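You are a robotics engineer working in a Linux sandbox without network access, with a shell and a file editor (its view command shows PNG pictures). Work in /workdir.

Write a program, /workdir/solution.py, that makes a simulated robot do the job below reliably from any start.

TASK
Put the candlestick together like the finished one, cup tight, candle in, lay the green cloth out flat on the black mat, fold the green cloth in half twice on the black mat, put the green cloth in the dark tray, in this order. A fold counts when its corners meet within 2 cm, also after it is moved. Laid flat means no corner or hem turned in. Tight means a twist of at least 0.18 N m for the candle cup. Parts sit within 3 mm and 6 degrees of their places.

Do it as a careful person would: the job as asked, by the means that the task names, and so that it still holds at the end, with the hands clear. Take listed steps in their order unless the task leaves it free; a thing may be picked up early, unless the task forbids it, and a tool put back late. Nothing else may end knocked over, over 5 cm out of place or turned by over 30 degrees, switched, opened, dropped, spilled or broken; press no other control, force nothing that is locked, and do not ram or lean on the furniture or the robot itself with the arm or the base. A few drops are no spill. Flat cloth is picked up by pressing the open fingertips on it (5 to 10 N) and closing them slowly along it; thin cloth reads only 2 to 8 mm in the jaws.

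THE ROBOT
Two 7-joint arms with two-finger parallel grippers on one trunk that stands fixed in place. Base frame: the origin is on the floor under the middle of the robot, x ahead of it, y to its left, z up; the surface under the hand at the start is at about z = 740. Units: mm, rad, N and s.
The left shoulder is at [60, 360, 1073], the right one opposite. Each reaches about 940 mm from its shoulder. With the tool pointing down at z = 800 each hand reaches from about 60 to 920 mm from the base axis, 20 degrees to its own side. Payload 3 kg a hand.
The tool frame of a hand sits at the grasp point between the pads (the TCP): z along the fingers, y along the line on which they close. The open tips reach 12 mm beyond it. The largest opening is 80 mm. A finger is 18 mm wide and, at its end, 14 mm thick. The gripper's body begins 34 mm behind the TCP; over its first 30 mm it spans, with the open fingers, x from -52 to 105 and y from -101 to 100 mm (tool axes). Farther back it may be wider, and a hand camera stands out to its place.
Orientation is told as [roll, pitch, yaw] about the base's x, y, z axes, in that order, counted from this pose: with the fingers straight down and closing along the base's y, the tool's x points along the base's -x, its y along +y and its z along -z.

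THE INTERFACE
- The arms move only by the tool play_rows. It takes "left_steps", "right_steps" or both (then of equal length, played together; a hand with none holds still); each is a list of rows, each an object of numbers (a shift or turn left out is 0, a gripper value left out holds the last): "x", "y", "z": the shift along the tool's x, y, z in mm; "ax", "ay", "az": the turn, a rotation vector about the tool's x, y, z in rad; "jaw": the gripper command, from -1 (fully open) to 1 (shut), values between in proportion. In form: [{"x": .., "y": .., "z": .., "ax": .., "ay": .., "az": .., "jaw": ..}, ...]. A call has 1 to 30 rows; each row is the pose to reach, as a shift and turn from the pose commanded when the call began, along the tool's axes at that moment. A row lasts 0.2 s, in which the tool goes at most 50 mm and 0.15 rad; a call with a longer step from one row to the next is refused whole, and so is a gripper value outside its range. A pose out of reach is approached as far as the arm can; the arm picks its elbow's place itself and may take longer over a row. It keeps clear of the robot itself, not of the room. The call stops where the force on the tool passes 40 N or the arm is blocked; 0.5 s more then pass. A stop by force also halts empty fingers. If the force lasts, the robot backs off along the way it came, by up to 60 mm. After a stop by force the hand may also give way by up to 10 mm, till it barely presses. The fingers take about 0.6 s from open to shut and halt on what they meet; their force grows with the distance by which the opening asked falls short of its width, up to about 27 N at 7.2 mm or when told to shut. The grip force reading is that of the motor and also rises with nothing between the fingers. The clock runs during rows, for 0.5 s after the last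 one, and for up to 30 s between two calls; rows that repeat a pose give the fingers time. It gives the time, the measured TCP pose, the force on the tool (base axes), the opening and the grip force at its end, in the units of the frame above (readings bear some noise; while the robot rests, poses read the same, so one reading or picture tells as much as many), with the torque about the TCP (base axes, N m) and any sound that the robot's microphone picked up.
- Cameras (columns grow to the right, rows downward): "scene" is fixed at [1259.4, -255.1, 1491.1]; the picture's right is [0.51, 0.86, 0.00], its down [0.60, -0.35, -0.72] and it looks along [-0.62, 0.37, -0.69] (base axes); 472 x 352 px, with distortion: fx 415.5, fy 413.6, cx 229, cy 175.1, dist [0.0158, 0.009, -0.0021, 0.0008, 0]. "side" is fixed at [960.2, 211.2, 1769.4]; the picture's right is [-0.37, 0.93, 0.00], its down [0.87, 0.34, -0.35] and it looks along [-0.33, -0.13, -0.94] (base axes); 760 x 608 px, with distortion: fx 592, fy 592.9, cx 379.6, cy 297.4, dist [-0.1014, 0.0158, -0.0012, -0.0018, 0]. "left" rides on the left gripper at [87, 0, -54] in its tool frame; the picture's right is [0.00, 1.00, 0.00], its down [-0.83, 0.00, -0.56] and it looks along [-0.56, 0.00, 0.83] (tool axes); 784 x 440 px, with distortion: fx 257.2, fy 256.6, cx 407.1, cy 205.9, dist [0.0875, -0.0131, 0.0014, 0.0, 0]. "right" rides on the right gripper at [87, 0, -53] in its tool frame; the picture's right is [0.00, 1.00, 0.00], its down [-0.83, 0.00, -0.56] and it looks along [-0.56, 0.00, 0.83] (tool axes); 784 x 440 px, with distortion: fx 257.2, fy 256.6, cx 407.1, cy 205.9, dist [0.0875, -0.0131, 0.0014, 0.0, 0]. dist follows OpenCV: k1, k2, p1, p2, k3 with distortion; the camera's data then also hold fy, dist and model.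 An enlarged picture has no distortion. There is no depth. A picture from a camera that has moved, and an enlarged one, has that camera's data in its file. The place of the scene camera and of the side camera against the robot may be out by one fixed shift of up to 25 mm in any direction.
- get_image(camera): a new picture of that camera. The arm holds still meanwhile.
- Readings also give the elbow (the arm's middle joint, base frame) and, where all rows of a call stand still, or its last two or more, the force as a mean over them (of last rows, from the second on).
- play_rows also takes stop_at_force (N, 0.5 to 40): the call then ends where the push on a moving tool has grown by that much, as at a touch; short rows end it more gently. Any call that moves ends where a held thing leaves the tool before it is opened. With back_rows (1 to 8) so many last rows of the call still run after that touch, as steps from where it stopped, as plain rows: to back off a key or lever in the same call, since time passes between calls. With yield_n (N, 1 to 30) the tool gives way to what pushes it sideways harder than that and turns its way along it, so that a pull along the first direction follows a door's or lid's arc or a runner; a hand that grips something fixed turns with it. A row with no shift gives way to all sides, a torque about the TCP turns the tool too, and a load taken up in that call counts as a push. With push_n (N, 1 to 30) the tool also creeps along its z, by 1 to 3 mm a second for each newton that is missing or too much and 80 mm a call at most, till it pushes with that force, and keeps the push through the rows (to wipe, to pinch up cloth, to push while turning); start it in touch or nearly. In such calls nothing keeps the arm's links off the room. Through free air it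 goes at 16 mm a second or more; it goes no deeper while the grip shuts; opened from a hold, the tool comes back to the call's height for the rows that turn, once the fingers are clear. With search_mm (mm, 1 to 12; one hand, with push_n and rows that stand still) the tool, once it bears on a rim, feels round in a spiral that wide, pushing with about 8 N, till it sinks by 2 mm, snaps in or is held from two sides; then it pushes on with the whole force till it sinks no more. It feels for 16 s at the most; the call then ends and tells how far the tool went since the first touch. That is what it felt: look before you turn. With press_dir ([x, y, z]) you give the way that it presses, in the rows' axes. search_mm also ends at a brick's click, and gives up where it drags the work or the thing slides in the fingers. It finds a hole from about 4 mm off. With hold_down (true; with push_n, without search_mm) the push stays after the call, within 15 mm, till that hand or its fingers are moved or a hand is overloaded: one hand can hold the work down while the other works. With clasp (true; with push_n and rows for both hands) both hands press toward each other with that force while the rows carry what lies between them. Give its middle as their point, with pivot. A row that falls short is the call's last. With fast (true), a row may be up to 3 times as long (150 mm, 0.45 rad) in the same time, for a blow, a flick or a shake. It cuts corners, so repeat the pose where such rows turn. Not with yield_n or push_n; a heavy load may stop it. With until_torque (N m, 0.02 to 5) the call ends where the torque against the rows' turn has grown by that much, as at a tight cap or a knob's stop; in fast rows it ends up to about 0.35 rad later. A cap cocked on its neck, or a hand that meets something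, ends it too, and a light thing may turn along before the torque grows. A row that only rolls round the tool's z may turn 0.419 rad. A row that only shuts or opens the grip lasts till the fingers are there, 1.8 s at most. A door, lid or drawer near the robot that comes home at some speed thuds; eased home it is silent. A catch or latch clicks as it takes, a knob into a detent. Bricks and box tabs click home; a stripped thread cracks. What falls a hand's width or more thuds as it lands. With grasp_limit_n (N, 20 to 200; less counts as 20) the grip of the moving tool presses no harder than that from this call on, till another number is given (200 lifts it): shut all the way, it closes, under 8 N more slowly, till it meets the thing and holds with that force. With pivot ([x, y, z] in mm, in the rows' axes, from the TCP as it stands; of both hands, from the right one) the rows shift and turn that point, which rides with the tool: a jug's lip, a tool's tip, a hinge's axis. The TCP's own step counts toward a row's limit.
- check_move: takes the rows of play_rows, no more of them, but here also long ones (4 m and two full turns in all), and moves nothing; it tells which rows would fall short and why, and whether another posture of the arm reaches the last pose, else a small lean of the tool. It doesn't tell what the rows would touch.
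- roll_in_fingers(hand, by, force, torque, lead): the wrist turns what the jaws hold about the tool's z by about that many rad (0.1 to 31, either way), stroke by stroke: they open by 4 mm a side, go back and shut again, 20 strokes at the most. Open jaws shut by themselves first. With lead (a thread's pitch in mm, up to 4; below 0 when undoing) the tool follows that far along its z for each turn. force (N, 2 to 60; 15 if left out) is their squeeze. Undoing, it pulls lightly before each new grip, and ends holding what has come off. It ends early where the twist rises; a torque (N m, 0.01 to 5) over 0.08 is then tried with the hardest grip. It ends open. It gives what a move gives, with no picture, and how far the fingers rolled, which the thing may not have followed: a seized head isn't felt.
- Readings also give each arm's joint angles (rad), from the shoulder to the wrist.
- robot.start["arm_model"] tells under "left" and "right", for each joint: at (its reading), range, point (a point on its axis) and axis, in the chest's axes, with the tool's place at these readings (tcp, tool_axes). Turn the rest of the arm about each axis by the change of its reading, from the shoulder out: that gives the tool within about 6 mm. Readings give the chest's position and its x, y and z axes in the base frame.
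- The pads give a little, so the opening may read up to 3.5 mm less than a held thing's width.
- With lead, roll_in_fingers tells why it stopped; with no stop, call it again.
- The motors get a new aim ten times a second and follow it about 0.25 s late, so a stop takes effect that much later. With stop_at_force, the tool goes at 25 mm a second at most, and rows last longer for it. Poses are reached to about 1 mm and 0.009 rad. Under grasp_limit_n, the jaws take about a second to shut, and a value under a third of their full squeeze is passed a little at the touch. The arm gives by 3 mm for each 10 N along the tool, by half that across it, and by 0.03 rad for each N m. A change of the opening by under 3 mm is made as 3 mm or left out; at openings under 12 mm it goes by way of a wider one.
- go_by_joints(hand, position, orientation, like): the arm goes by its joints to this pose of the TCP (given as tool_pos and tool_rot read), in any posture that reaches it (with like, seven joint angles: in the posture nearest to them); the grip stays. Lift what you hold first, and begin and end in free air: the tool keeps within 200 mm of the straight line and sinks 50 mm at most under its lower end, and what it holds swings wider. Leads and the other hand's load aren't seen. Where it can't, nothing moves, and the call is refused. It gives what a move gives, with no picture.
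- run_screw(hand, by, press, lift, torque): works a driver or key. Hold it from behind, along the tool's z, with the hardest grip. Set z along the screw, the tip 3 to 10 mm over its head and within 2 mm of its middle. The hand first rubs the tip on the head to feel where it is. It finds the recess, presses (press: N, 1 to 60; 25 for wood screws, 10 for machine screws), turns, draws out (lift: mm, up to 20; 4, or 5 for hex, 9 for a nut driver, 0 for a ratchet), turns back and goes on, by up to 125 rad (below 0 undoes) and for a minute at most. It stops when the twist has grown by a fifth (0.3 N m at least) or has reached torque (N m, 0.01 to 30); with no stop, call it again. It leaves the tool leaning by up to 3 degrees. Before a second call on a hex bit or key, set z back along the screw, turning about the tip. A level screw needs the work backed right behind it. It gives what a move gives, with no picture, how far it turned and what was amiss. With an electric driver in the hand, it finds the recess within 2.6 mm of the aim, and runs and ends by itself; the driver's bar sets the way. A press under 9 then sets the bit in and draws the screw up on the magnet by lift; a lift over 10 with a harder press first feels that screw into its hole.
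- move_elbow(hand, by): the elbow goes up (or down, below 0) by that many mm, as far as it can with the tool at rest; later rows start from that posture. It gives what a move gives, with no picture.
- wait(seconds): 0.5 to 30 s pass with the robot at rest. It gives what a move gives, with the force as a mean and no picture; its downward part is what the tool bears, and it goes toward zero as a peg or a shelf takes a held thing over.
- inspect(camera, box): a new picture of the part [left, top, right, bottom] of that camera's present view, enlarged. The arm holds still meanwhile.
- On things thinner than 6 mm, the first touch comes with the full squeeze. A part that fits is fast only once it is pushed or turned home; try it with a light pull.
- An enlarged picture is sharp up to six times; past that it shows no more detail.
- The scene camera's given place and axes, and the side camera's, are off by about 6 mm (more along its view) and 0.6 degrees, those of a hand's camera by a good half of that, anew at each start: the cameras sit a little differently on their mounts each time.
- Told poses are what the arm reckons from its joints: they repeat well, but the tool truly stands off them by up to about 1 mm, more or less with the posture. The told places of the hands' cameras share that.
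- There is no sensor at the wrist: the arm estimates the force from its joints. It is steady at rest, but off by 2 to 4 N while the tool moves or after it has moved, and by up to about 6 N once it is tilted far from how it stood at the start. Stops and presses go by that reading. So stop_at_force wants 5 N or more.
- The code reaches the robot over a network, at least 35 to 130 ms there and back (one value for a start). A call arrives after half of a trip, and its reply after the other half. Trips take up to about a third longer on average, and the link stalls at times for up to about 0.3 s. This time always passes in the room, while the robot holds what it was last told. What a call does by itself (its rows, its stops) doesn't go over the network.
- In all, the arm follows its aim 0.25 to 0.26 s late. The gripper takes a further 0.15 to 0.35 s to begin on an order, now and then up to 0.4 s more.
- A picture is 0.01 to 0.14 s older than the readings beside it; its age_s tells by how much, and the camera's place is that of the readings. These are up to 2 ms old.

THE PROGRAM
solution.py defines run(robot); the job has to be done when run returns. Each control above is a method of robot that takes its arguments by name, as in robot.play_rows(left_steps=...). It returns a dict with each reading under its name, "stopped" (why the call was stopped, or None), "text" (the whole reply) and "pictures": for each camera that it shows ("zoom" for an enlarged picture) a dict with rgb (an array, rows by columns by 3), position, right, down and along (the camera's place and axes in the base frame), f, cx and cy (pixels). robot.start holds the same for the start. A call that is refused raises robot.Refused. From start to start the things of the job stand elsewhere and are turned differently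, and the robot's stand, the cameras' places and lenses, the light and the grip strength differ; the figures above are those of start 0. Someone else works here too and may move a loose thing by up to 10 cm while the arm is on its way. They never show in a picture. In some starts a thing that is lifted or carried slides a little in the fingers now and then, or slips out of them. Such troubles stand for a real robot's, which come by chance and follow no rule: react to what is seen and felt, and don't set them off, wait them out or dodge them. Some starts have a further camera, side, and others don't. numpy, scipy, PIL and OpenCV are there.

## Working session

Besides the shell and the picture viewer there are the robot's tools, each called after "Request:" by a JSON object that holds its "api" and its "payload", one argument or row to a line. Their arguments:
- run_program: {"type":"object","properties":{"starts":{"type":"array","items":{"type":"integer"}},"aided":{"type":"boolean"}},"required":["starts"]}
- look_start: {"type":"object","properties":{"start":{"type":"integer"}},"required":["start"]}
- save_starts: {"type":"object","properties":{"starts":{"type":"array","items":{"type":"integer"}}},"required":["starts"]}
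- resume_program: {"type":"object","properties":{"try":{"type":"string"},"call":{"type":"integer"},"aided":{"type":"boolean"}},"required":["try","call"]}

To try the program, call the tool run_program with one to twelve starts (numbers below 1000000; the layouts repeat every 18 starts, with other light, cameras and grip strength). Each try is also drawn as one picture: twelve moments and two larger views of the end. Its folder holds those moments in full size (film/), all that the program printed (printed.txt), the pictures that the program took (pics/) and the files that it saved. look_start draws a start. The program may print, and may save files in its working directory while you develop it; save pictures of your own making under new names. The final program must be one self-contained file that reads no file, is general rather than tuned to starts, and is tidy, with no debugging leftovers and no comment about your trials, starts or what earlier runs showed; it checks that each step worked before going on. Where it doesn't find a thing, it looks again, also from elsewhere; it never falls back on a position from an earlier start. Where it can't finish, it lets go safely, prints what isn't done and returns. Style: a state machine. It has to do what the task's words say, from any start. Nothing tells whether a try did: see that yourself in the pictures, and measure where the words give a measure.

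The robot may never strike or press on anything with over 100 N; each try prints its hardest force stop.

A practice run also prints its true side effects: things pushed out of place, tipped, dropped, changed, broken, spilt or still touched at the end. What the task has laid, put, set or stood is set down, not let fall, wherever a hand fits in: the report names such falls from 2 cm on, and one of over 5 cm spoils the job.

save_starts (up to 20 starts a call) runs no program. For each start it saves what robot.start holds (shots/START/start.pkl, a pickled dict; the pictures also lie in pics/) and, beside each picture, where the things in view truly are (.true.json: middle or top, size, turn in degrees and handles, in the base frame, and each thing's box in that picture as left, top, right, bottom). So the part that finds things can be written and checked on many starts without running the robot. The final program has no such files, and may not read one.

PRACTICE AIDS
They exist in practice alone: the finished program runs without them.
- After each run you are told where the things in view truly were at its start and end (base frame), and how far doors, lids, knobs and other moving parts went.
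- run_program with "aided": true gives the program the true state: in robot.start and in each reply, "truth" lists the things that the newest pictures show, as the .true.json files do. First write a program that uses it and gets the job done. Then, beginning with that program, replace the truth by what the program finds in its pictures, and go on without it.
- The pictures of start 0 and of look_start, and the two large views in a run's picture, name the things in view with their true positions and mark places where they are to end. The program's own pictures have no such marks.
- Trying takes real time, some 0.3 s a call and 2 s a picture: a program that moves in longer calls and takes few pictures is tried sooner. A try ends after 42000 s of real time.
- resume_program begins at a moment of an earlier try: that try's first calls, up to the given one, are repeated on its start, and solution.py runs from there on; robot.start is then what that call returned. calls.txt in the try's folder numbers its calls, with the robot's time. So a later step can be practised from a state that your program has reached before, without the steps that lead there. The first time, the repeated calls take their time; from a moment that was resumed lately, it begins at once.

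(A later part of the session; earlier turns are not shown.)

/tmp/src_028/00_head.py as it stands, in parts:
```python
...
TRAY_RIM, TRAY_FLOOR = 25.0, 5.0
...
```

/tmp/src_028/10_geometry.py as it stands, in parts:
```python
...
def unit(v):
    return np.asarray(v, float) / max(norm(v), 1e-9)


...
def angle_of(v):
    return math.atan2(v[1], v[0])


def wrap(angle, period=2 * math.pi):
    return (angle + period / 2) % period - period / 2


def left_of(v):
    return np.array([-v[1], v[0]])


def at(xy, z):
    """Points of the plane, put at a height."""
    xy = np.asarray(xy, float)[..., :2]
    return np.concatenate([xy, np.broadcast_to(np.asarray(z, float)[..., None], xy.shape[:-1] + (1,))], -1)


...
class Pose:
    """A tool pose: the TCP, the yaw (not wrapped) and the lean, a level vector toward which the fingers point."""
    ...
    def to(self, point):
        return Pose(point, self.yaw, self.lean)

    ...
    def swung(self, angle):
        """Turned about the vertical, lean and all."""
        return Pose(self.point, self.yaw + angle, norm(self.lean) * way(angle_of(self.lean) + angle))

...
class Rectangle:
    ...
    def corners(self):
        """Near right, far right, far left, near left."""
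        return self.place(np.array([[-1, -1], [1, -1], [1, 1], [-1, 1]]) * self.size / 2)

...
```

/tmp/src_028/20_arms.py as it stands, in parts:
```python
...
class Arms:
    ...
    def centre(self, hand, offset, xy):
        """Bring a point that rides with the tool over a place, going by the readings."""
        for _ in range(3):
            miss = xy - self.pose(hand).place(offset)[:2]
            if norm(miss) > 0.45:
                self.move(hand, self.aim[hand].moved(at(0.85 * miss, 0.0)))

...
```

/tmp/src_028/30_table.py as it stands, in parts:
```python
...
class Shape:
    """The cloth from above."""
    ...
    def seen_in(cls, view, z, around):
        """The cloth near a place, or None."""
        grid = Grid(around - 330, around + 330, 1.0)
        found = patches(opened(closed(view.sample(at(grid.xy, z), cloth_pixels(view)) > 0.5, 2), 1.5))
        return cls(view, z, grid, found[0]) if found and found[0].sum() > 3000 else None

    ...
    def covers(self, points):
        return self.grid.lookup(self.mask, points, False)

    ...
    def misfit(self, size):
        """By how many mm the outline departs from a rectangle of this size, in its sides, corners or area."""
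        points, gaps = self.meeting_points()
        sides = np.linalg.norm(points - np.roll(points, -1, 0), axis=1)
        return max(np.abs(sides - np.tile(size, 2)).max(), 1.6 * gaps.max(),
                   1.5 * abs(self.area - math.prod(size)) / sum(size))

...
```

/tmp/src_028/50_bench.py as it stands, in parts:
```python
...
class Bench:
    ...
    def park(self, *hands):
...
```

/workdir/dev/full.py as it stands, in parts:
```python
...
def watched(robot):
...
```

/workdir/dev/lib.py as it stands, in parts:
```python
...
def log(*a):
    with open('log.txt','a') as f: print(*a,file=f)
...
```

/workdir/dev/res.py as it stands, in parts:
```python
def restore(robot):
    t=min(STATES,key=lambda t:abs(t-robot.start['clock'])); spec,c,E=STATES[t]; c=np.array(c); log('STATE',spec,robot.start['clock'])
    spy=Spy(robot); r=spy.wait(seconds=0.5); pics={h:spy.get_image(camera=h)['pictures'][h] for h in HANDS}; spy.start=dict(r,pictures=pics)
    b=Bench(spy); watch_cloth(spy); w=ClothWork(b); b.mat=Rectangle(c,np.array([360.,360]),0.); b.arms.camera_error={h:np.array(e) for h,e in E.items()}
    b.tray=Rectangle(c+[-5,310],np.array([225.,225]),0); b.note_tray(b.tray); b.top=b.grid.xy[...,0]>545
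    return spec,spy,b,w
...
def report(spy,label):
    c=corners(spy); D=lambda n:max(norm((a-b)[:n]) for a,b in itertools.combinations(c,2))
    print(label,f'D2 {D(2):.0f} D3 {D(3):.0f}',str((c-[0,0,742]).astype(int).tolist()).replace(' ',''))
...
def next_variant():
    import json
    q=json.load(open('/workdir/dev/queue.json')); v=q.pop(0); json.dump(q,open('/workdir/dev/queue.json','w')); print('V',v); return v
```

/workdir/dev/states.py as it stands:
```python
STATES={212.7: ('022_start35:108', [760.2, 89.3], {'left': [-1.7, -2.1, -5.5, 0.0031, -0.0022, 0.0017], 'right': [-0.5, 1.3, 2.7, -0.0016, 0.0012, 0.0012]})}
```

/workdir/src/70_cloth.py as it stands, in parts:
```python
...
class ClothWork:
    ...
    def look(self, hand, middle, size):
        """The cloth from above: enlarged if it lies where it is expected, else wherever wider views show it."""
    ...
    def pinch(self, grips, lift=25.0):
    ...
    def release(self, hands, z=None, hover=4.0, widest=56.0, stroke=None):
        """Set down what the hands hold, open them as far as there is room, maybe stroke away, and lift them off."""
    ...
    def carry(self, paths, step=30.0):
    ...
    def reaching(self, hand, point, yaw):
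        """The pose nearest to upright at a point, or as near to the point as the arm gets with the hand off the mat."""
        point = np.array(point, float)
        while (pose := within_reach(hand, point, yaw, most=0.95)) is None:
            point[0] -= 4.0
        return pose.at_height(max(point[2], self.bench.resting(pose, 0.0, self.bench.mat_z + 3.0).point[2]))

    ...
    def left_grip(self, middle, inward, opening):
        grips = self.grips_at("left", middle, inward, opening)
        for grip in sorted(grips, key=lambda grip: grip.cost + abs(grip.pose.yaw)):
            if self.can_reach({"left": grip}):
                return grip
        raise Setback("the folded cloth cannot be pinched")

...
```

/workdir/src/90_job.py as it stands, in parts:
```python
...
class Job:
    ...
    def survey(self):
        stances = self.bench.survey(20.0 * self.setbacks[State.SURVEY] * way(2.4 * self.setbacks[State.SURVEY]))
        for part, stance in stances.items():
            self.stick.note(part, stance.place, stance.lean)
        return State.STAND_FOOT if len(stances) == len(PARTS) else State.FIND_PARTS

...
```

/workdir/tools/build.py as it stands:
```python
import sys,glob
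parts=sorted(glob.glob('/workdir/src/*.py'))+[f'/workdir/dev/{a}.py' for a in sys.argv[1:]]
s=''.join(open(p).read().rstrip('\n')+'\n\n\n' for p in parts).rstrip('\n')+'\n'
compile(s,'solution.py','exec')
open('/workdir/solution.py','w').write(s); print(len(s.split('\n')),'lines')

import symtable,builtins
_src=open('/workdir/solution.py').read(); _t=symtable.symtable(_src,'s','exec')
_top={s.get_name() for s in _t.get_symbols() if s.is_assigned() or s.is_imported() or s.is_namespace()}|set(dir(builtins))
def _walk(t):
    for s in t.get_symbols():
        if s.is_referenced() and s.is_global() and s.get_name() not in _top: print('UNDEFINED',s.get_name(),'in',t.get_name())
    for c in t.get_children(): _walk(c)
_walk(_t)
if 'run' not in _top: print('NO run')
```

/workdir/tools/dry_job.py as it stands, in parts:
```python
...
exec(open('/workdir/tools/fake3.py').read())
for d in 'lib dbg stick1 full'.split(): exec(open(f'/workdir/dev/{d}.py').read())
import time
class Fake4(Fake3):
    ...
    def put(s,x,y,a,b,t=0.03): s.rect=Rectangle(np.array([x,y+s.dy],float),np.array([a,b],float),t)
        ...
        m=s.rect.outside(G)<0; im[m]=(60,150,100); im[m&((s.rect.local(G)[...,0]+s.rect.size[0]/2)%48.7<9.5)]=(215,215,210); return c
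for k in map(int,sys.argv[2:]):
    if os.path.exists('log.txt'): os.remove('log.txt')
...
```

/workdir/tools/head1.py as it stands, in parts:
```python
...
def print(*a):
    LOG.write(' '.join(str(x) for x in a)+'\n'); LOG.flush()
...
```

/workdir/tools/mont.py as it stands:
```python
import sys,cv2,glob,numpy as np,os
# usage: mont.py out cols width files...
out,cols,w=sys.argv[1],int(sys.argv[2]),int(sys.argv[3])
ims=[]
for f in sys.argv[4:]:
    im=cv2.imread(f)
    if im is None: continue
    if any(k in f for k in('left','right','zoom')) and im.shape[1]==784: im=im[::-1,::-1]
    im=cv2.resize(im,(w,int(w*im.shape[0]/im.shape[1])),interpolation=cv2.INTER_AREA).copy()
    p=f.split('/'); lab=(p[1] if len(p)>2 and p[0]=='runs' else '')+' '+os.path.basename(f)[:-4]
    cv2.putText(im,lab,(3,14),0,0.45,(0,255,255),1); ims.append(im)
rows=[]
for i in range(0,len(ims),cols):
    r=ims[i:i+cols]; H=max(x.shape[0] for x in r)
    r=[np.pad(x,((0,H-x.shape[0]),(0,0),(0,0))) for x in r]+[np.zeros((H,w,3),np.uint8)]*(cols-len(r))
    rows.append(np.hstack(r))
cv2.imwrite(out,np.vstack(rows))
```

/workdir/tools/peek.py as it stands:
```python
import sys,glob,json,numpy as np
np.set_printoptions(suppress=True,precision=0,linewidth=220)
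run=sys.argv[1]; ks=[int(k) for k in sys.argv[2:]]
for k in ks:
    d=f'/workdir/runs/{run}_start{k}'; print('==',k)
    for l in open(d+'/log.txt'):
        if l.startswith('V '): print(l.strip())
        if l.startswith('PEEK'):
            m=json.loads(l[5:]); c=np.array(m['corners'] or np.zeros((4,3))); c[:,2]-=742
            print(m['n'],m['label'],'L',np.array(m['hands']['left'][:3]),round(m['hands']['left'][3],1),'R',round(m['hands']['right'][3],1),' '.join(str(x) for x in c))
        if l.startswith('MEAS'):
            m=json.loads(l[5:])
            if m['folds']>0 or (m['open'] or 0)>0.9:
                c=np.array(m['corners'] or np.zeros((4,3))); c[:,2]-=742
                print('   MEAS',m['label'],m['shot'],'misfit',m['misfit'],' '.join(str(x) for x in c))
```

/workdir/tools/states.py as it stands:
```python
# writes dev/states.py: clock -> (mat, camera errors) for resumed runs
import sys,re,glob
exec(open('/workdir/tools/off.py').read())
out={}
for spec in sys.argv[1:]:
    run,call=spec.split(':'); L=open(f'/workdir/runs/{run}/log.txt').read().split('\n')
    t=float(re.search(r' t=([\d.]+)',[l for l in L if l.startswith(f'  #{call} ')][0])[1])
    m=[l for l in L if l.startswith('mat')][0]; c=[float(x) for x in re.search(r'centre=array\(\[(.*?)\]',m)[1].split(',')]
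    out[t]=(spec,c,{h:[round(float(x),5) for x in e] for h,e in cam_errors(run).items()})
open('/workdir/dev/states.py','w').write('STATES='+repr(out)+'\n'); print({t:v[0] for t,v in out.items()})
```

View /workdir/view/a.png

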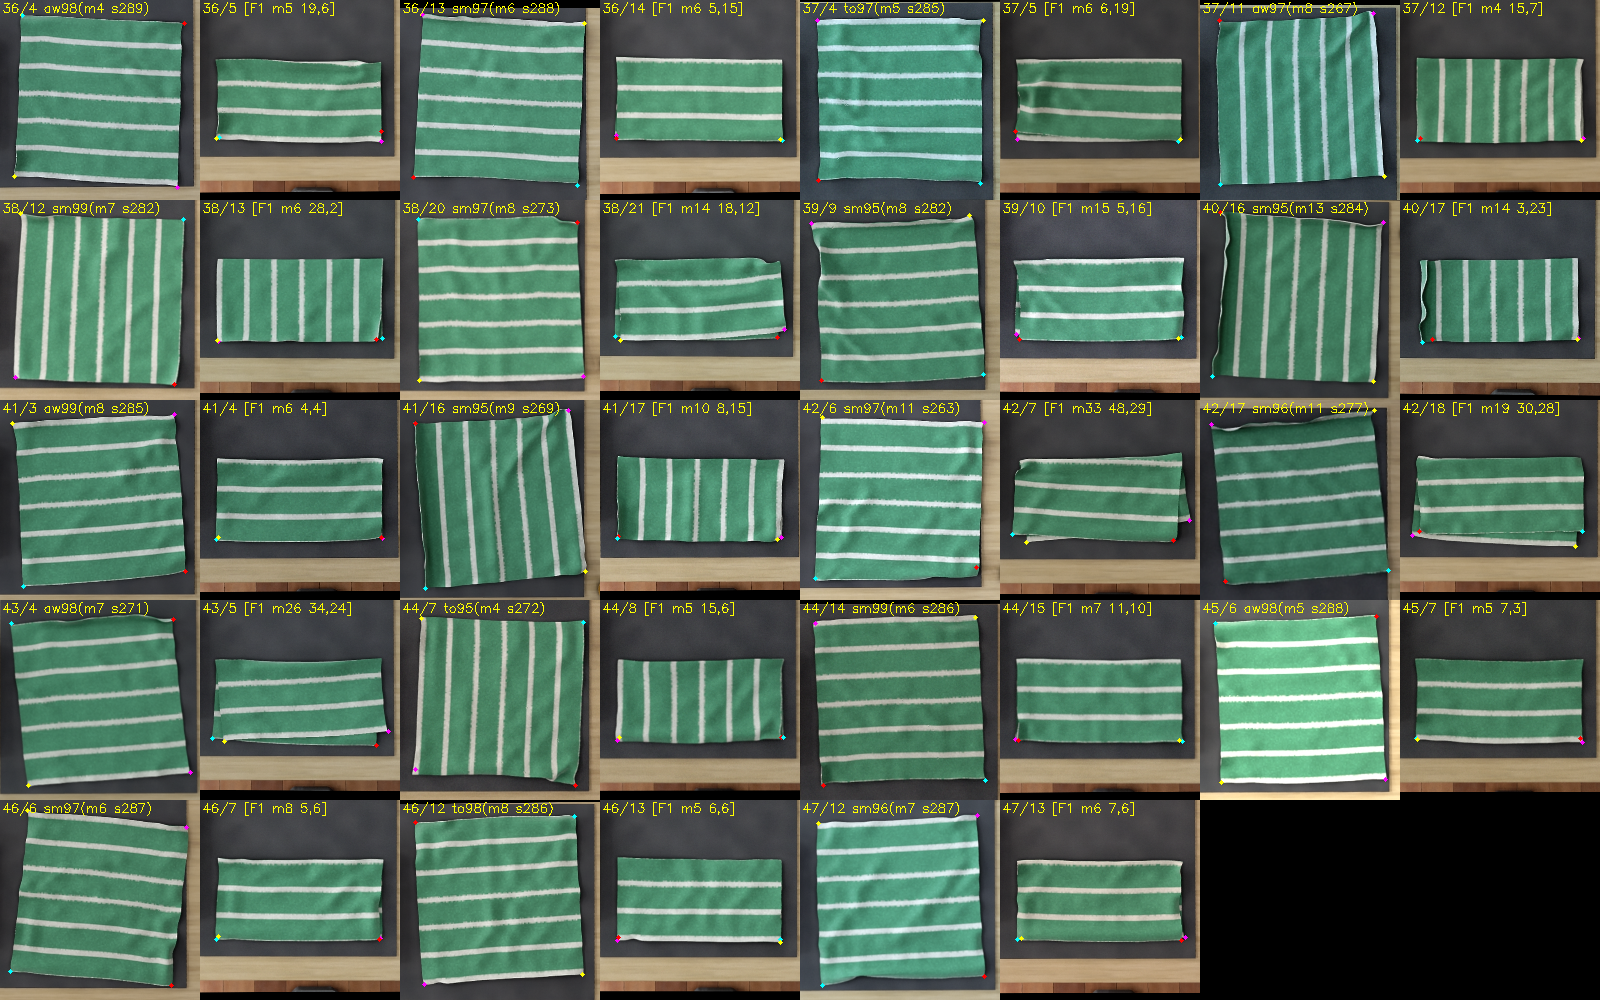

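```bash
cd /workdir; python tools/peek.py 029 36 42 44 | grep -A22 -B1 "MEAS fold_first" | grep -v "rst " | cut -c1-200 | grep -v "^--" | tail -62; python tools/mont.py view/a.png 5 320 runs/029_start36/snap_01[7-9].png runs/029_start36/snap_02[0-3].png runs/029_start36/top_15.png runs/029_start36/top_16.png
```

```text
   MEAS toward 10 misfit 52.3 [622. 218.   1.] [836. 199.   1.] [879. -82.  11.] [601. -69.   8.]
   MEAS away 11 misfit 14.8 [883. 222.  14.] [600. 196.  16.] [632. -98.   1.] [912. -65.   9.]
   MEAS toward 12 misfit 11.8 [916. 206.  14.] [631. 222.  11.] [616. -71.   3.] [901. -85.   6.]
   MEAS smooth 13 misfit 6.1 [919. 204.  14.] [632. 222.  10.] [616. -73.   2.] [908. -85.   3.]
13 ond close_on L [733.  87. 762.] 4.4 R 31.8 [633. 232.   1.] [628. 227.  15.] [624. -54.   9.] [624. -53.   3.]
14 ond carry L [707.  86. 764.] 4.8 R 31.8 [631. 230.   1.] [627. 225.  15.] [625. -54.   9.] [624. -53.   4.]
15 ond carry L [674.  87. 764.] 3.6 R 31.8 [649. 217.   1.] [648. 214.  14.] [629. -37.   8.] [630. -38.   3.]
16 ond carry L [640.  87. 764.] 3.8 R 31.8 [642. 214.   1.] [637. 205.  14.] [627. -35.   8.] [630. -40.   4.]
17 ond carry L [748.  86. 920.] 4.2 R 4.4 [648.  82.  33.] [638. 111.  50.] [631.  73.  46.] [646.  80.  32.]
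18 ond carry L [729. -40. 913.] 4.2 R 4.4 [628. -35.  26.] [617.  -9.  45.] [611. -48.  39.] [626. -38.  25.]
19 ond carry L [730. 180. 774.] 4.2 R 4.4 [623.  64.   5.] [626. 103.   1.] [615.  63.   8.] [626.  55.   5.]
   MEAS fold_second 15 misfit 14.9 [623.  65.   5.] [626. 103.   1.] [615.  66.   9.] [626.  56.   5.]
20 tow close_on L [668. 202. 778.] 3.8 R 32.4 [620.  84.   6.] [624. 121.   1.] [615.  92.  11.] [623.  77.   5.]
21 tow carry L [751. 332. 804.] 4.0 R 32.4 [692. 222.   6.] [701. 254.   1.] [686. 233.   8.] [695. 216.   5.]
22 tow carry L [751. 414. 777.] 4.0 R 32.4 [693. 296.  12.] [687. 307.   4.] [686. 309.  16.] [697. 293.  18.]
   MEAS stow 16 misfit 12.9 [693. 296.  12.] [687. 307.   4.] [685. 311.  16.] [697. 293.  18.]
== 42
V {"opening": 46.0, "inset": 26.0}
   MEAS toward 5 misfit 13.6 [886. -87.   6.] [626. -70.   3.] [599. 211.   4.] [891. 207.   1.]
   MEAS smooth 6 misfit 11.3 [879. -94.   1.] [616. -78.   2.] [596. 212.   1.] [888. 200.   1.]
V {"opening": 50.0, "inset": 26.0}
   MEAS away 12 misfit 23.7 [616. 254.   2.] [883. 231.   1.] [891. -47.  16.] [609. -42.   1.]
   MEAS smooth 13 misfit 17.8 [618. 256.   1.] [889. 228.   1.] [894. -45.  15.] [610. -41.   1.]
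   MEAS toward 14 misfit 15.3 [597. 221.   2.] [862. 210.   2.] [885. -68.  13.] [619. -70.   1.]
   MEAS smooth 15 misfit 28.5 [603. 235.   1.] [855. 221.   1.] [874. -54.  12.] [620. -59.   1.]
   MEAS away 16 misfit 14.3 [902. 224.  15.] [636. 196.  13.] [639. -86.   8.] [921. -63.  17.]
   MEAS smooth 17 misfit 10.9 [902. 225.  15.] [626. 201.  15.] [643. -89.   6.] [926. -60.  16.]
9 ond close_on L [734.  88. 762.] 2.1 R 32.2 [631. 245.   1.] [644. 220.  16.] [642. -51.   9.] [610. -49.   1.]
10 ond carry L [706.  89. 763.] 3.5 R 32.2 [631. 232.   1.] [643. 205.  17.] [645. -44.   9.] [614. -44.   1.]
11 ond carry L [674.  91. 764.] 3.0 R 32.2 [628. 229.   1.] [637. 186.  18.] [640. -39.   9.] [613. -43.   1.]
12 ond carry L [639.  91. 764.] 4.4 R 32.2 [611. 209.   1.] [625. 170.  18.] [629. -24.  10.] [601. -24.   1.]
13 ond carry L [748.  87. 919.] 7.9 R 6.8 [617. 108.  47.] [625. 118. 107.] [624.  76.  64.] [614.  96.  56.]
14 ond carry L [730. -39. 913.] 7.9 R 6.8 [599. -31.  38.] [605. -17.  96.] [607. -58.  55.] [595. -40.  48.]
15 ond carry L [730. 179. 773.] 7.9 R 6.8 [603.  75.   5.] [629. 159.   2.] [606.  76.  13.] [585.  78.   1.]
   MEAS fold_second 19 misfit 10.1 [604.  74.   5.] [631. 160.   2.] [608.  74.  12.] [586.  76.   1.]
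16 tow close_on L [672. 191. 781.] 10.0 R 31.9 [605.  93.   5.] [632. 179.   3.] [611.  93.  12.] [587.  95.   1.]
17 tow carry L [751. 326. 804.] 10.0 R 31.9 [684. 227.   5.] [704. 286.   7.] [697. 227.  12.] [670. 230.   1.]
18 tow carry L [751. 409. 776.] 8.5 R 31.9 [687. 304.   6.] [697. 329.   4.] [700. 308.  22.] [677. 306.   4.]
   MEAS stow 20 misfit 13.4 [687. 303.   6.] [697. 329.   4.] [700. 308.  22.] [677. 306.   4.]
== 44
V {"opening": 44.0, "inset": 8.0}
   MEAS toward 7 misfit 4.5 [623. 227.   1.] [597. -60.  11.] [888. -77.   6.] [895. 214.   5.]
5 ond close_on L [735.  84. 762.] 2.1 R 32.3 [629. 229.   2.] [634. -55.  14.] [631. -63.   1.] [630. 228.   1.]
6 ond carry L [708.  84. 764.] 2.3 R 32.3 [631. 225.   3.] [634. -52.  15.] [631. -64.   1.] [629. 228.   1.]
7 ond carry L [676.  84. 764.] 2.1 R 32.3 [628. 221.   3.] [632. -48.  16.] [630. -64.   1.] [629. 229.   1.]
8 ond carry L [641.  84. 764.] 2.1 R 32.3 [623. 219.   1.] [626. -44.  15.] [630. -64.   1.] [628. 229.   1.]
   MEAS setback 9 misfit 60.3 [632. 216.   1.] [646. -39.  16.] [649. -59.   1.] [638. 225.   1.]
V {"opening": 46.0, "inset": 26.0}
   MEAS toward 13 misfit 9.5 [905. 240.   1.] [620. 217.  15.] [630. -59.  15.] [913. -53.   1.]
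   MEAS smooth 14 misfit 5.6 [907. 242.   1.] [617. 224.  12.] [627. -62.  11.] [919. -49.   1.]
13 ond close_on L [735.  85. 761.] 4.2 R 31.5 [635. 232.   6.] [634. 224.  13.] [631. -59.  13.] [628. -59.   1.]
14 ond carry L [708.  84. 764.] 2.1 R 31.5 [635. 233.   7.] [635. 221.  16.] [631. -57.  14.] [628. -60.   1.]
15 ond carry L [676.  83. 764.] 2.5 R 31.5 [635. 233.   8.] [631. 214.  15.] [629. -53.  15.] [627. -60.   1.]
16 ond carry L [642.  82. 764.] 2.1 R 31.5 [635. 233.   8.] [627. 210.  15.] [628. -52.  16.] [627. -60.   1.]
17 ond carry L [749.  83. 920.] 2.9 R 2.3 [683. 127.   4.] [624. 107.  37.] [627.  61.  32.] [676.  48.   1.]
18 ond carry L [732. -40. 913.] 2.9 R 2.3 [673.  10.   3.] [607. -18.  29.] [609. -59.  25.] [659. -53.   1.]
19 ond carry L [732. 180. 773.] 2.9 R 2.3 [678.  74.   1.] [607.  62.   1.] [606.  51.   5.] [649.  30.   1.]
   MEAS fold_second 16 misfit 19.3 [678.  74.   2.] [607.  61.   1.] [605.  51.   4.] [647.  27.   1.]
20 tow close_on L [669. 173. 779.] 2.7 R 32.3 [683.  82.   3.] [605.  81.   1.] [591.  83.   5.] [637.  50.   1.]
21 tow carry L [754. 330. 804.] 2.7 R 32.3 [752. 205.   1.] [696. 223.   1.] [677. 246.   8.] [717. 206.   1.]
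22 tow carry L [754. 414. 775.] 2.7 R 32.3 [727. 273.  18.] [697. 293.   7.] [674. 321.  12.] [717. 283.  25.]
   MEAS stow 17 misfit 19.0 [727. 273.  18.] [697. 293.   7.] [675. 320.  10.] [717. 283.  25.]
```

View /workdir/view/a.png

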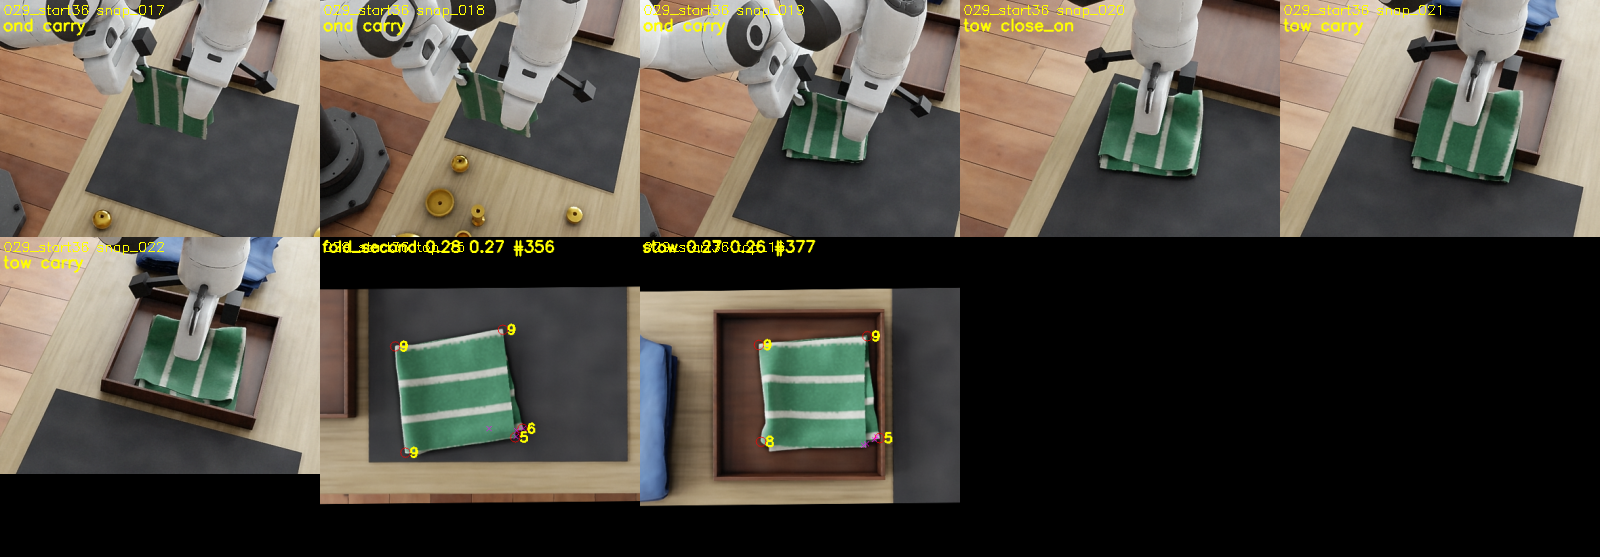

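```bash
cd /workdir; python - <<'E'
import glob,json,numpy as np
np.set_printoptions(suppress=True,precision=0,linewidth=220)
for d in sorted(glob.glob('runs/029_start*')):
    row=[];last=None
    for l in open(d+'/log.txt'):
        if l.startswith('MEAS'): last=json.loads(l[5:])
        if l.startswith('PEEK'):
            m=json.loads(l[5:])
            if m['label']=='ond close_on': row=[m]; c0=np.array(last['corners']); fold=np.array(last['pts'])[[1,2],0].mean()
            elif m['label']=='ond carry' and 0<len(row)<4:
                row.append(m)
                if len(row)==4:
                    c=np.array(m['corners']); o=np.lexsort((-c0[:,2],c0[:,1]>80)); 
                    print(d[-2:],'from fold',round(fold-row[0]['hands']['left'][0]),[r['hands']['left'][3] for r in row],'draw top/low R,L',np.abs(c-c0)[o,1],'dx',(c-c0)[o,0])
E
head -5 runs/029_start36/calls.txt; grep -A45 "STATE fold_second" runs/029_start36/log.txt | grep -v PEEK | cut -c1-150 | sed -n '22,42p'; grep joints runs/023*/log.txt | head -3
```

```text
36 from fold 26 [2.8, 4.0, 8.4, 7.2] draw top/low R,L [47. 31. 29. 26.] dx [-1.  2. 17. 15.]
36 from fold 24 [4.4, 4.8, 3.6, 3.8] draw top/low R,L [26. 19. 28. 24.] dx [15. 18. 21. 22.]
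37 from fold 24 [2.3, 3.0, 3.4, 4.8] draw top/low R,L [43. 32. 47. 31.] dx [ 1.  2. -4.  2.]
37 from fold 25 [2.1, 2.1, 2.1, 2.3] draw top/low R,L [13.  5.  1. 15.] dx [ 8. 11. 10.  5.]
38 from fold 26 [3.6, 4.8, 4.0, 4.8] draw top/low R,L [61. 47. 50. 49.] dx [-6. -6. -5. -6.]
38 from fold 21 [2.6, 2.0, 2.0, 2.8] draw top/low R,L [38.  7. 21.  1.] dx [-15.   7.   1.  14.]
39 from fold 22 [2.3, 2.0, 2.0, 4.3] draw top/low R,L [12. 31. 27. 20.] dx [ 3. -6.  3.  0.]
40 from fold 25 [3.6, 4.0, 4.3, 4.3] draw top/low R,L [41. 41. 65. 68.] dx [  3.   3. -10.  -6.]
41 from fold 24 [3.9, 3.0, 3.0, 4.6] draw top/low R,L [29. 19. 29. 11.] dx [18. 21. 11. 16.]
41 from fold 24 [3.0, 3.5, 3.7, 4.6] draw top/low R,L [26. 21. 58. 42.] dx [19. 14. -3.  6.]
42 from fold 27 [2.1, 3.5, 3.0, 4.4] draw top/low R,L [37. 27. 55. 35.] dx [ 0.  0. -6. -9.]
44 from fold 24 [2.1, 2.3, 2.1, 2.1] draw top/low R,L [14.  2.  2. 15.] dx [ 6. 11. 10. 10.]
44 from fold 26 [4.2, 2.1, 2.5, 2.1] draw top/low R,L [11.  2. 16.  0.] dx [13. 13. 11. 18.]
45 from fold 25 [4.2, 4.0, 3.8, 4.5] draw top/low R,L [28. 13. 29. 19.] dx [16. 25. 17. 22.]
46 from fold 22 [2.0, 3.7, 3.4, 4.4] draw top/low R,L [26. 17. 30. 13.] dx [10.  8.  8. 11.]
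46 from fold 24 [5.8, 4.8, 3.7, 4.8] draw top/low R,L [44. 42. 48. 46.] dx [15. 13. -3. -4.]
47 from fold 25 [2.8, 1.9, 1.9, 2.2] draw top/low R,L [ 1. 14. 14.  0.] dx [9. 8. 6. 9.]
1 1.2 s play_rows
2 2.4 s play_rows
3 4.8 s play_rows
4 6.7 s play_rows
5 6.8 s get_image
  #121 play_rows {} t=231.8 rt=1309 |l n2 [670.9, 84.1, 758.1] [0.002, 0.0, 3.135] F[0.3, -0.5, -0.8] T[0.18, 0.08, 0.15] w53.8 g0.0
  #122 play_rows {} t=234.8 rt=1324 |l n5 [671.1, 83.8, 758.3] [-0.007, -0.002, -3.141] F[0.3, 0.9, -0.3] T[0.03, 0.11, 0.06] w8.4 g14.3
  #123 play_rows {} t=235.6 rt=1328 |l n1 [671.1, 83.9, 758.4] [-0.007, -0.002, -3.141] F[0.4, 0.9, -0.3] T[0.04, 0.11, 0.07] w8.4 g14.4
  #124 play_rows {} t=236.4 rt=1332 |l n1 [671.1, 84.0, 763.4] [-0.007, -0.002, -3.141] F[1.1, 1.2, -1.6] T[0.01, 0.19, 0.09] w8.4 g14.0
  #125 inspect {'camera': 'scene', 'box': [147, 117, 323, 248]} t=236.4 rt=1334
  #126 play_rows {} t=237.8 rt=1340 |l n1 [671.2, 83.9, 763.8] [-0.005, -0.002, -3.142] F[1.1, 1.5, -1.3] T[-0.02, 0.21, 0.1] w53.6 g0.0
  #127 play_rows {} t=238.8 rt=1341 |l n2 [635.6, 84.7, 767.6] [0.003, 0.004, -3.142] F[1.1, 0.8, -0.6] T[0.14, 0.3, 0.11] w53.6 g0.1
  #128 play_rows {} t=239.8 rt=1344 |l n2 [635.5, 84.4, 757.7] [0.002, 0.0, 3.142] F[1.8, -0.2, 1.7] T[0.05, 0.24, 0.25] w53.6 g0.0
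  #129 play_rows {} t=247.7 rt=1398 |l n5 [635.5, 84.5, 758.0] [0.002, 0.002, 3.136] F[1.3, 0.4, 1.6] T[-0.02, 0.23, 0.31] w7.2 g9.2
  #130 play_rows {} t=248.5 rt=1404 |l n1 [635.5, 84.5, 758.1] [0.002, 0.002, 3.136] F[1.5, 0.2, 1.5] T[0.0, 0.24, 0.3] w7.2 g8.9
  #131 play_rows {} t=249.3 rt=1409 |l n1 [635.7, 83.7, 764.0] [0.002, 0.002, 3.136] F[1.0, -0.1, 0.6] T[0.07, 0.27, 0.03] w7.2 g9.1
  #132 inspect {'camera': 'scene', 'box': [136, 114, 310, 244]} t=249.3 rt=1410
  #133 play_rows {} t=250.6 rt=1417 |l n1 [635.8, 84.5, 764.1] [0.002, 0.002, 3.136] F[1.5, -0.7, 0.6] T[0.12, 0.34, 0.06] w54.0 g0.1
  #134 play_rows {} t=252.1 rt=1422 |l n5 [745.0, 83.2, 768.5] [0.002, -0.107, 3.135] F[1.7, -0.4, -0.7] T[0.05, 0.32, 0.14] w54.0 g0.0
  #135 play_rows {} t=253.1 rt=1427 |l n2 [744.8, 83.4, 758.8] [0.002, -0.103, 3.135] F[0.8, 0.1, -0.5] T[0.02, 0.33, 0.25] w54.0 g0.1
  #136 play_rows {} t=260.8 rt=1532 |l n5 [744.9, 83.7, 759.6] [-0.003, -0.1, 3.142] F[1.0, -0.1, 0.5] T[0.04, 0.16, 0.12] w4.6 g3.2
  #137 play_rows {} t=261.6 rt=1541 |l n1 [744.9, 83.7, 759.6] [-0.003, -0.1, 3.142] F[1.0, 0.0, 0.5] T[0.02, 0.15, 0.12] w4.6 g3.1
  #138 play_rows {} t=264.2 rt=1579 |r n10 [626.2, -85.7, 1059.9] [0.0, -0.499, -0.007] F[-0.3, 0.2, 1.0] T[-0.11, 0.19, -0.14] w54.4 g0.0
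  #139 play_rows {} t=265.5 rt=1596 |r n10 [627.0, -86.2, 948.7] [0.0, -0.501, -0.003] F[-0.3, 1.6, 1.6] T[-0.08, 0.07, -0.16] w54.4 g0.1 >> right han
  #140 play_rows {} t=266.3 rt=1604 |r n10 [627.0, -86.2, 948.8] [0.0, -0.501, -0.003] F[-0.3, 1.7, 1.5] T[-0.1, 0.08, -0.17] w54.4 g0.1 >> right hand
SETBACK fold_second the way down to the cloth was blocked 
joints [0.169, 0.712, -0.103, 1.628, 0.089, 0.805, -3.112] [0.592, 0.742, 0.094, 1.667, -0.482, 0.545, 1.044]
```

```bash
cd /workdir; for r in 029_start41 029_start45 029_start46 029_start36 029_start37 022_start24 022_start34 022_start31 022_start29; do echo -n "$r: "; grep -m1 -A3 "STATE fold_second" runs/$r/log.txt | cut -c1-50 | grep -v '^>' | head -2 | tr '\n' ' '; echo; done
```

```text
029_start41: STATE fold_second t 164.1 rt 863   #86 play_rows {} t=166.0 rt=867 |l n4 [735.2, 88 
029_start45: STATE fold_second t 275.4 rt 1461   #135 play_rows {} t=277.0 rt=1467 |l n3 [733.9,  
029_start46: STATE fold_second t 303.1 rt 1652   #149 play_rows {} t=305.0 rt=1656 |l n4 [733.4,  
029_start36: STATE fold_second t 201.2 rt 1125   #105 play_rows {} t=203.0 rt=1129 |l n4 [728.3,  
029_start37: STATE fold_second t 212.2 rt 1215   #105 play_rows {} t=214.0 rt=1219 |l n4 [734.4,  
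022_start24: STATE fold_second t 339.3 rt 1435   #171 check_move {} t=339.3 rt=1436 >> every row  
022_start34: STATE fold_second t 263.8 rt 1100   #125 check_move {} t=263.8 rt=1102 >> every row  
022_start31: STATE fold_second t 295.9 rt 1154   #150 check_move {} t=295.9 rt=1155 >> every row  
022_start29: STATE fold_second t 388.0 rt 1604   #195 check_move {} t=388.0 rt=1605 >> every row  
```

```bash
cd /workdir; python tools/states.py 029_start41:85; cat > dev/r30.py <<'E'
def apex_fold(spy,b,w,s,inset=7.,lean=.75,opening=46.):
    a=b.arms; z=b.mat_z; c=np.array(s.corners()); middle=c.mean(0); away=unit(c[[1,2]].sum(0)-c[[0,3]].sum(0))
    edge=next(d for d in range(120) if not s.covers(middle+d*away)); apex=middle+(edge-inset)*away
    g=w.left_grip(apex,left_of(away),opening); w.pinch({'left':g},12.); y=g.pose.yaw
    def P(label,size=300.,dz=60): peek(spy,b,label,a.aim['left'].point-[30,0,dz],size)
    P('pinched',dz=10)
    w.carry({'left':[Pose(at(apex-5*away,z+70),y,.25*lean*away),Pose(at(apex-25*away,z+140),y,.7*lean*away)]},20.); P('half')
    w.carry({'left':[Pose(at(apex-70*away,z+240),y,lean*away)]},20.); P('up',330,100)
    out=w.before_table; line=b.mat.centre[1]+20; end=b.mat.centre[0]+55
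    pose=lambda x,h,l=lean:Pose((x,line,z+h),-math.pi/2,(0,-l))
    here=a.aim['left']; w.carry({'left':[here.swung(-k*.39).to(here.point+(pose(out,240).point-here.point)*k/4) for k in(1,2,3)]+[pose(out,240)]},30.); P('out',330,100)
    w.carry({'left':[pose(out,95),pose(out+110,75),pose(end-60,50)]},20.); P('in',330,20)
    w.carry({'left':[pose(end,36,min(lean,.6))]},20.); P('end',330,10)
    w.release(['left'],hover=15.,widest=32.)
def apex_stow(spy,b,w,s,lean=0.):
    a=b.arms; z=b.mat_z; tray=b.tray; c=np.array(s.corners()); k=int(np.argmax(c[:,0])); apex=c[k]; inward=unit(c[k-2]-apex)
    def P(label,size=300.,dz=60): peek(spy,b,label,a.aim['left'].point-[30,0,dz],size)
    g=w.left_grip(apex+20*inward,inward,50.); w.pinch({'left':g},20.); P('stow pinch',dz=10); y=g.pose.yaw
    d=unit([1.,1.]); yaw=y+wrap(angle_of(-d)-angle_of(inward)); pose=lambda along,h:w.reaching('left',at(tray.centre+along*d,z+h),yaw)
    w.carry({'left':[w.reaching('left',at(apex+20*inward,z+70),y),w.reaching('left',at(apex+110*inward,z+230),y)]},25.); P('stow up',330,100)
    w.carry({'left':[pose(-230,230),pose(-200,190)]},25.)
    w.carry({'left':[pose(-110,130),pose(0,75),pose(85,40)]},20.); P('stow in',330,10)
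    w.release(['left'],z=b.table_z+TRAY_FLOOR,hover=18.,widest=24.)
def run(robot):
    v=next_variant(); spec,spy,b,w=restore(robot); a=b.arms; b.park('right')
    s=Shape.seen_in(a.look('left'),746.,b.mat.centre); report(spy,'strip')
    try:
        apex_fold(spy,b,w,s,*v)
        s=w.look('left',b.mat.centre+[-50,20],300.); report(spy,f'packet m{s.misfit((152,152)):.0f}')
        apex_stow(spy,b,w,s); s=w.look('left',b.tray.centre,280.); report(spy,f'tray m{s.misfit((152,152)):.0f}')
    except Exception: print(_tb.format_exc()[-400:])
E
echo '[[7,0.75,46]]' > dev/queue.json; python tools/build.py lib dbg states res r30
cat > tools/dry_res.py <<'E'
exec(open('/workdir/tools/dry_job.py').read().split('for k in map')[0])
for d in 'states res'.split()+sys.argv[1:]: exec(open(f'/workdir/dev/{d}.py').read())
r=Fake4(0,drops={},seed=0); r.V=True; r.put(686,85,150,296); spy,job=watched(r); r.job=job; job.survey(); r.clothy=True; b=job.bench; w=job.cloth; b.standing={}; r.at={p:q+[0,-900,0] for p,q in r.at.items()}
peek=lambda *a,**k:print('PEEK',a[2]); s=w.look('left',b.mat.centre+[-60,0],360.)
apex_fold(spy,b,w,s); r.put(710,110,152,152,.75); s=w.look('left',b.mat.centre+[-50,20],300.); apex_stow(spy,b,w,s)
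E
cd /tmp/w; timeout 250 python /workdir/tools/dry_res.py r30 2>&1 | tail -60
```

```text
{164.1: '029_start41:85'}
2598 lines
   reach! right [804.8  50.3 919.8] -1.1 [0.2 0.1] -7
   reach! right [804.9  50.3 884.7] -1.1 [0.1 0.1] -15
   reach! right [804.9  50.3 849.5] -1.1 [0.1 0. ] -25
   reach! right [805.   50.3 814.4] -1.1 [0. 0.] -36
   reach! right [805.   50.3 779.3] -1.1 [ 0. -0.] -48
   reach! right [805.   50.3 776.4] -1.1 [ 0. -0.] -49
   reach! right [805.   50.3 773.6] -1.1 [ 0. -0.] -49
   reach! right [805.   50.3 770.8] -1.1 [ 0. -0.] -49
   reach! right [805.   50.2 768. ] -1.1 [ 0. -0.] -50
   reach! right [805.   50.2 765.2] -1.1 [ 0. -0.] -50
   reach! right [805.   50.2 762.4] -1.1 [ 0. -0.] -50
   reach! right [805.   50.2 759.5] -1.1 [ 0. -0.] -51
   reach! right [805.   50.2 756.7] -1.1 [ 0. -0.] -51
   reach! right [805.   50.2 753.9] -1.1 [ 0. -0.] -52
   reach! right [805.   50.2 752. ] -1.1 [ 0. -0.] -52
   reach! right [794.5  44.4 782.8] -1.1 [ 0. -0.] -36
   reach! right [784.   38.6 813.6] -1.1 [ 0. -0.] -21
   reach! right [773.5  32.9 844.4] -1.1 [ 0. -0.] -8
   r [ 530. -300. 1058.] 1.57 [-0. -0.] w 80 low 304 room 30
   l [ 554.  322. 1059.] -2.7 [0.1 0. ] w 80 low 301 room 30
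   l [ 626.   90. 1054.] -3.14 [0.4 0. ] w 80 low 297 room 30
   l [ 626.   90. 1054.] -0.27 [0.4 0. ] w 46 low 294 room 30
   l [ 756.   87. 1058.] 0.03 [0. 0.] w 46 low 304 room 30
   l [756.  87. 766.] 0.03 [0. 0.] w 46 low 12 room 30
   l [756.  87. 757.] 0.03 [0. 0.] w 46 low 3 room 30
   l [756.  87. 757.] 0.03 [0. 0.] w 2 low 3 room 30
   l [756.  87. 757.] 0.03 [0. 0.] w 2 low 3 room 30
   l [756.  87. 769.] 0.03 [0. 0.] w 2 low 15 room 30
PEEK pinched
   l [731.  86. 880.] 0.03 [0.5 0. ] w 2 low 123 room 30
PEEK half
   l [686.  85. 980.] 0.03 [0.7 0. ] w 2 low 199 room 30
PEEK up
   l [501. 110. 980.] -1.57 [ 0.  -0.8] w 2 low 199 room 30
PEEK out
   l [755. 110. 790.] -1.57 [ 0.  -0.8] w 2 low 9 room 30
PEEK in
   l [815. 110. 776.] -1.57 [ 0.  -0.6] w 2 low 11 room 30
PEEK end
   l [815. 110. 771.] -1.57 [ 0.  -0.6] w 2 low 6 room 30
   l [815. 110. 771.] -1.57 [ 0.  -0.6] w 32 low 6 room 30
   l [815. 110. 826.] -1.57 [ 0.  -0.6] w 32 low 61 room 30
   l [ 815.  110. 1058.] -1.57 [ 0.  -0.6] w 32 low 293 room 30
   l [ 636.  110. 1054.] -3.14 [0.4 0. ] w 80 low 297 room 30
   l [ 796.  107. 1058.] -1.61 [ 0. -0.] w 50 low 302 room 30
   l [796. 107. 766.] -1.61 [ 0. -0.] w 50 low 12 room 30
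   l [796. 107. 757.] -1.61 [ 0. -0.] w 50 low 3 room 30
   l [796. 107. 757.] -1.61 [ 0. -0.] w 2 low 3 room 30
   l [796. 107. 757.] -1.61 [ 0. -0.] w 2 low 3 room 30
   l [796. 107. 777.] -1.61 [ 0. -0.] w 2 low 23 room 30
PEEK stow pinch
   l [706. 110. 970.] -1.61 [ 0. -0.] w 2 low 216 room 30
PEEK stow up
   l [615. 255. 930.] -0.79 [0. 0.] w 2 low 176 room 30
   l [816. 456. 780.] -0.79 [0. 0.] w 2 low 26 room 25
PEEK stow in
   l [816. 456. 773.] -0.79 [0. 0.] w 2 low 19 room 25
   l [816. 456. 773.] -0.79 [0. 0.] w 24 low 19 room 15
   l [816. 456. 828.] -0.79 [0. 0.] w 24 low 74 room 30
   l [ 816.  456. 1058.] -0.79 [0. 0.] w 24 low 304 room 30
```

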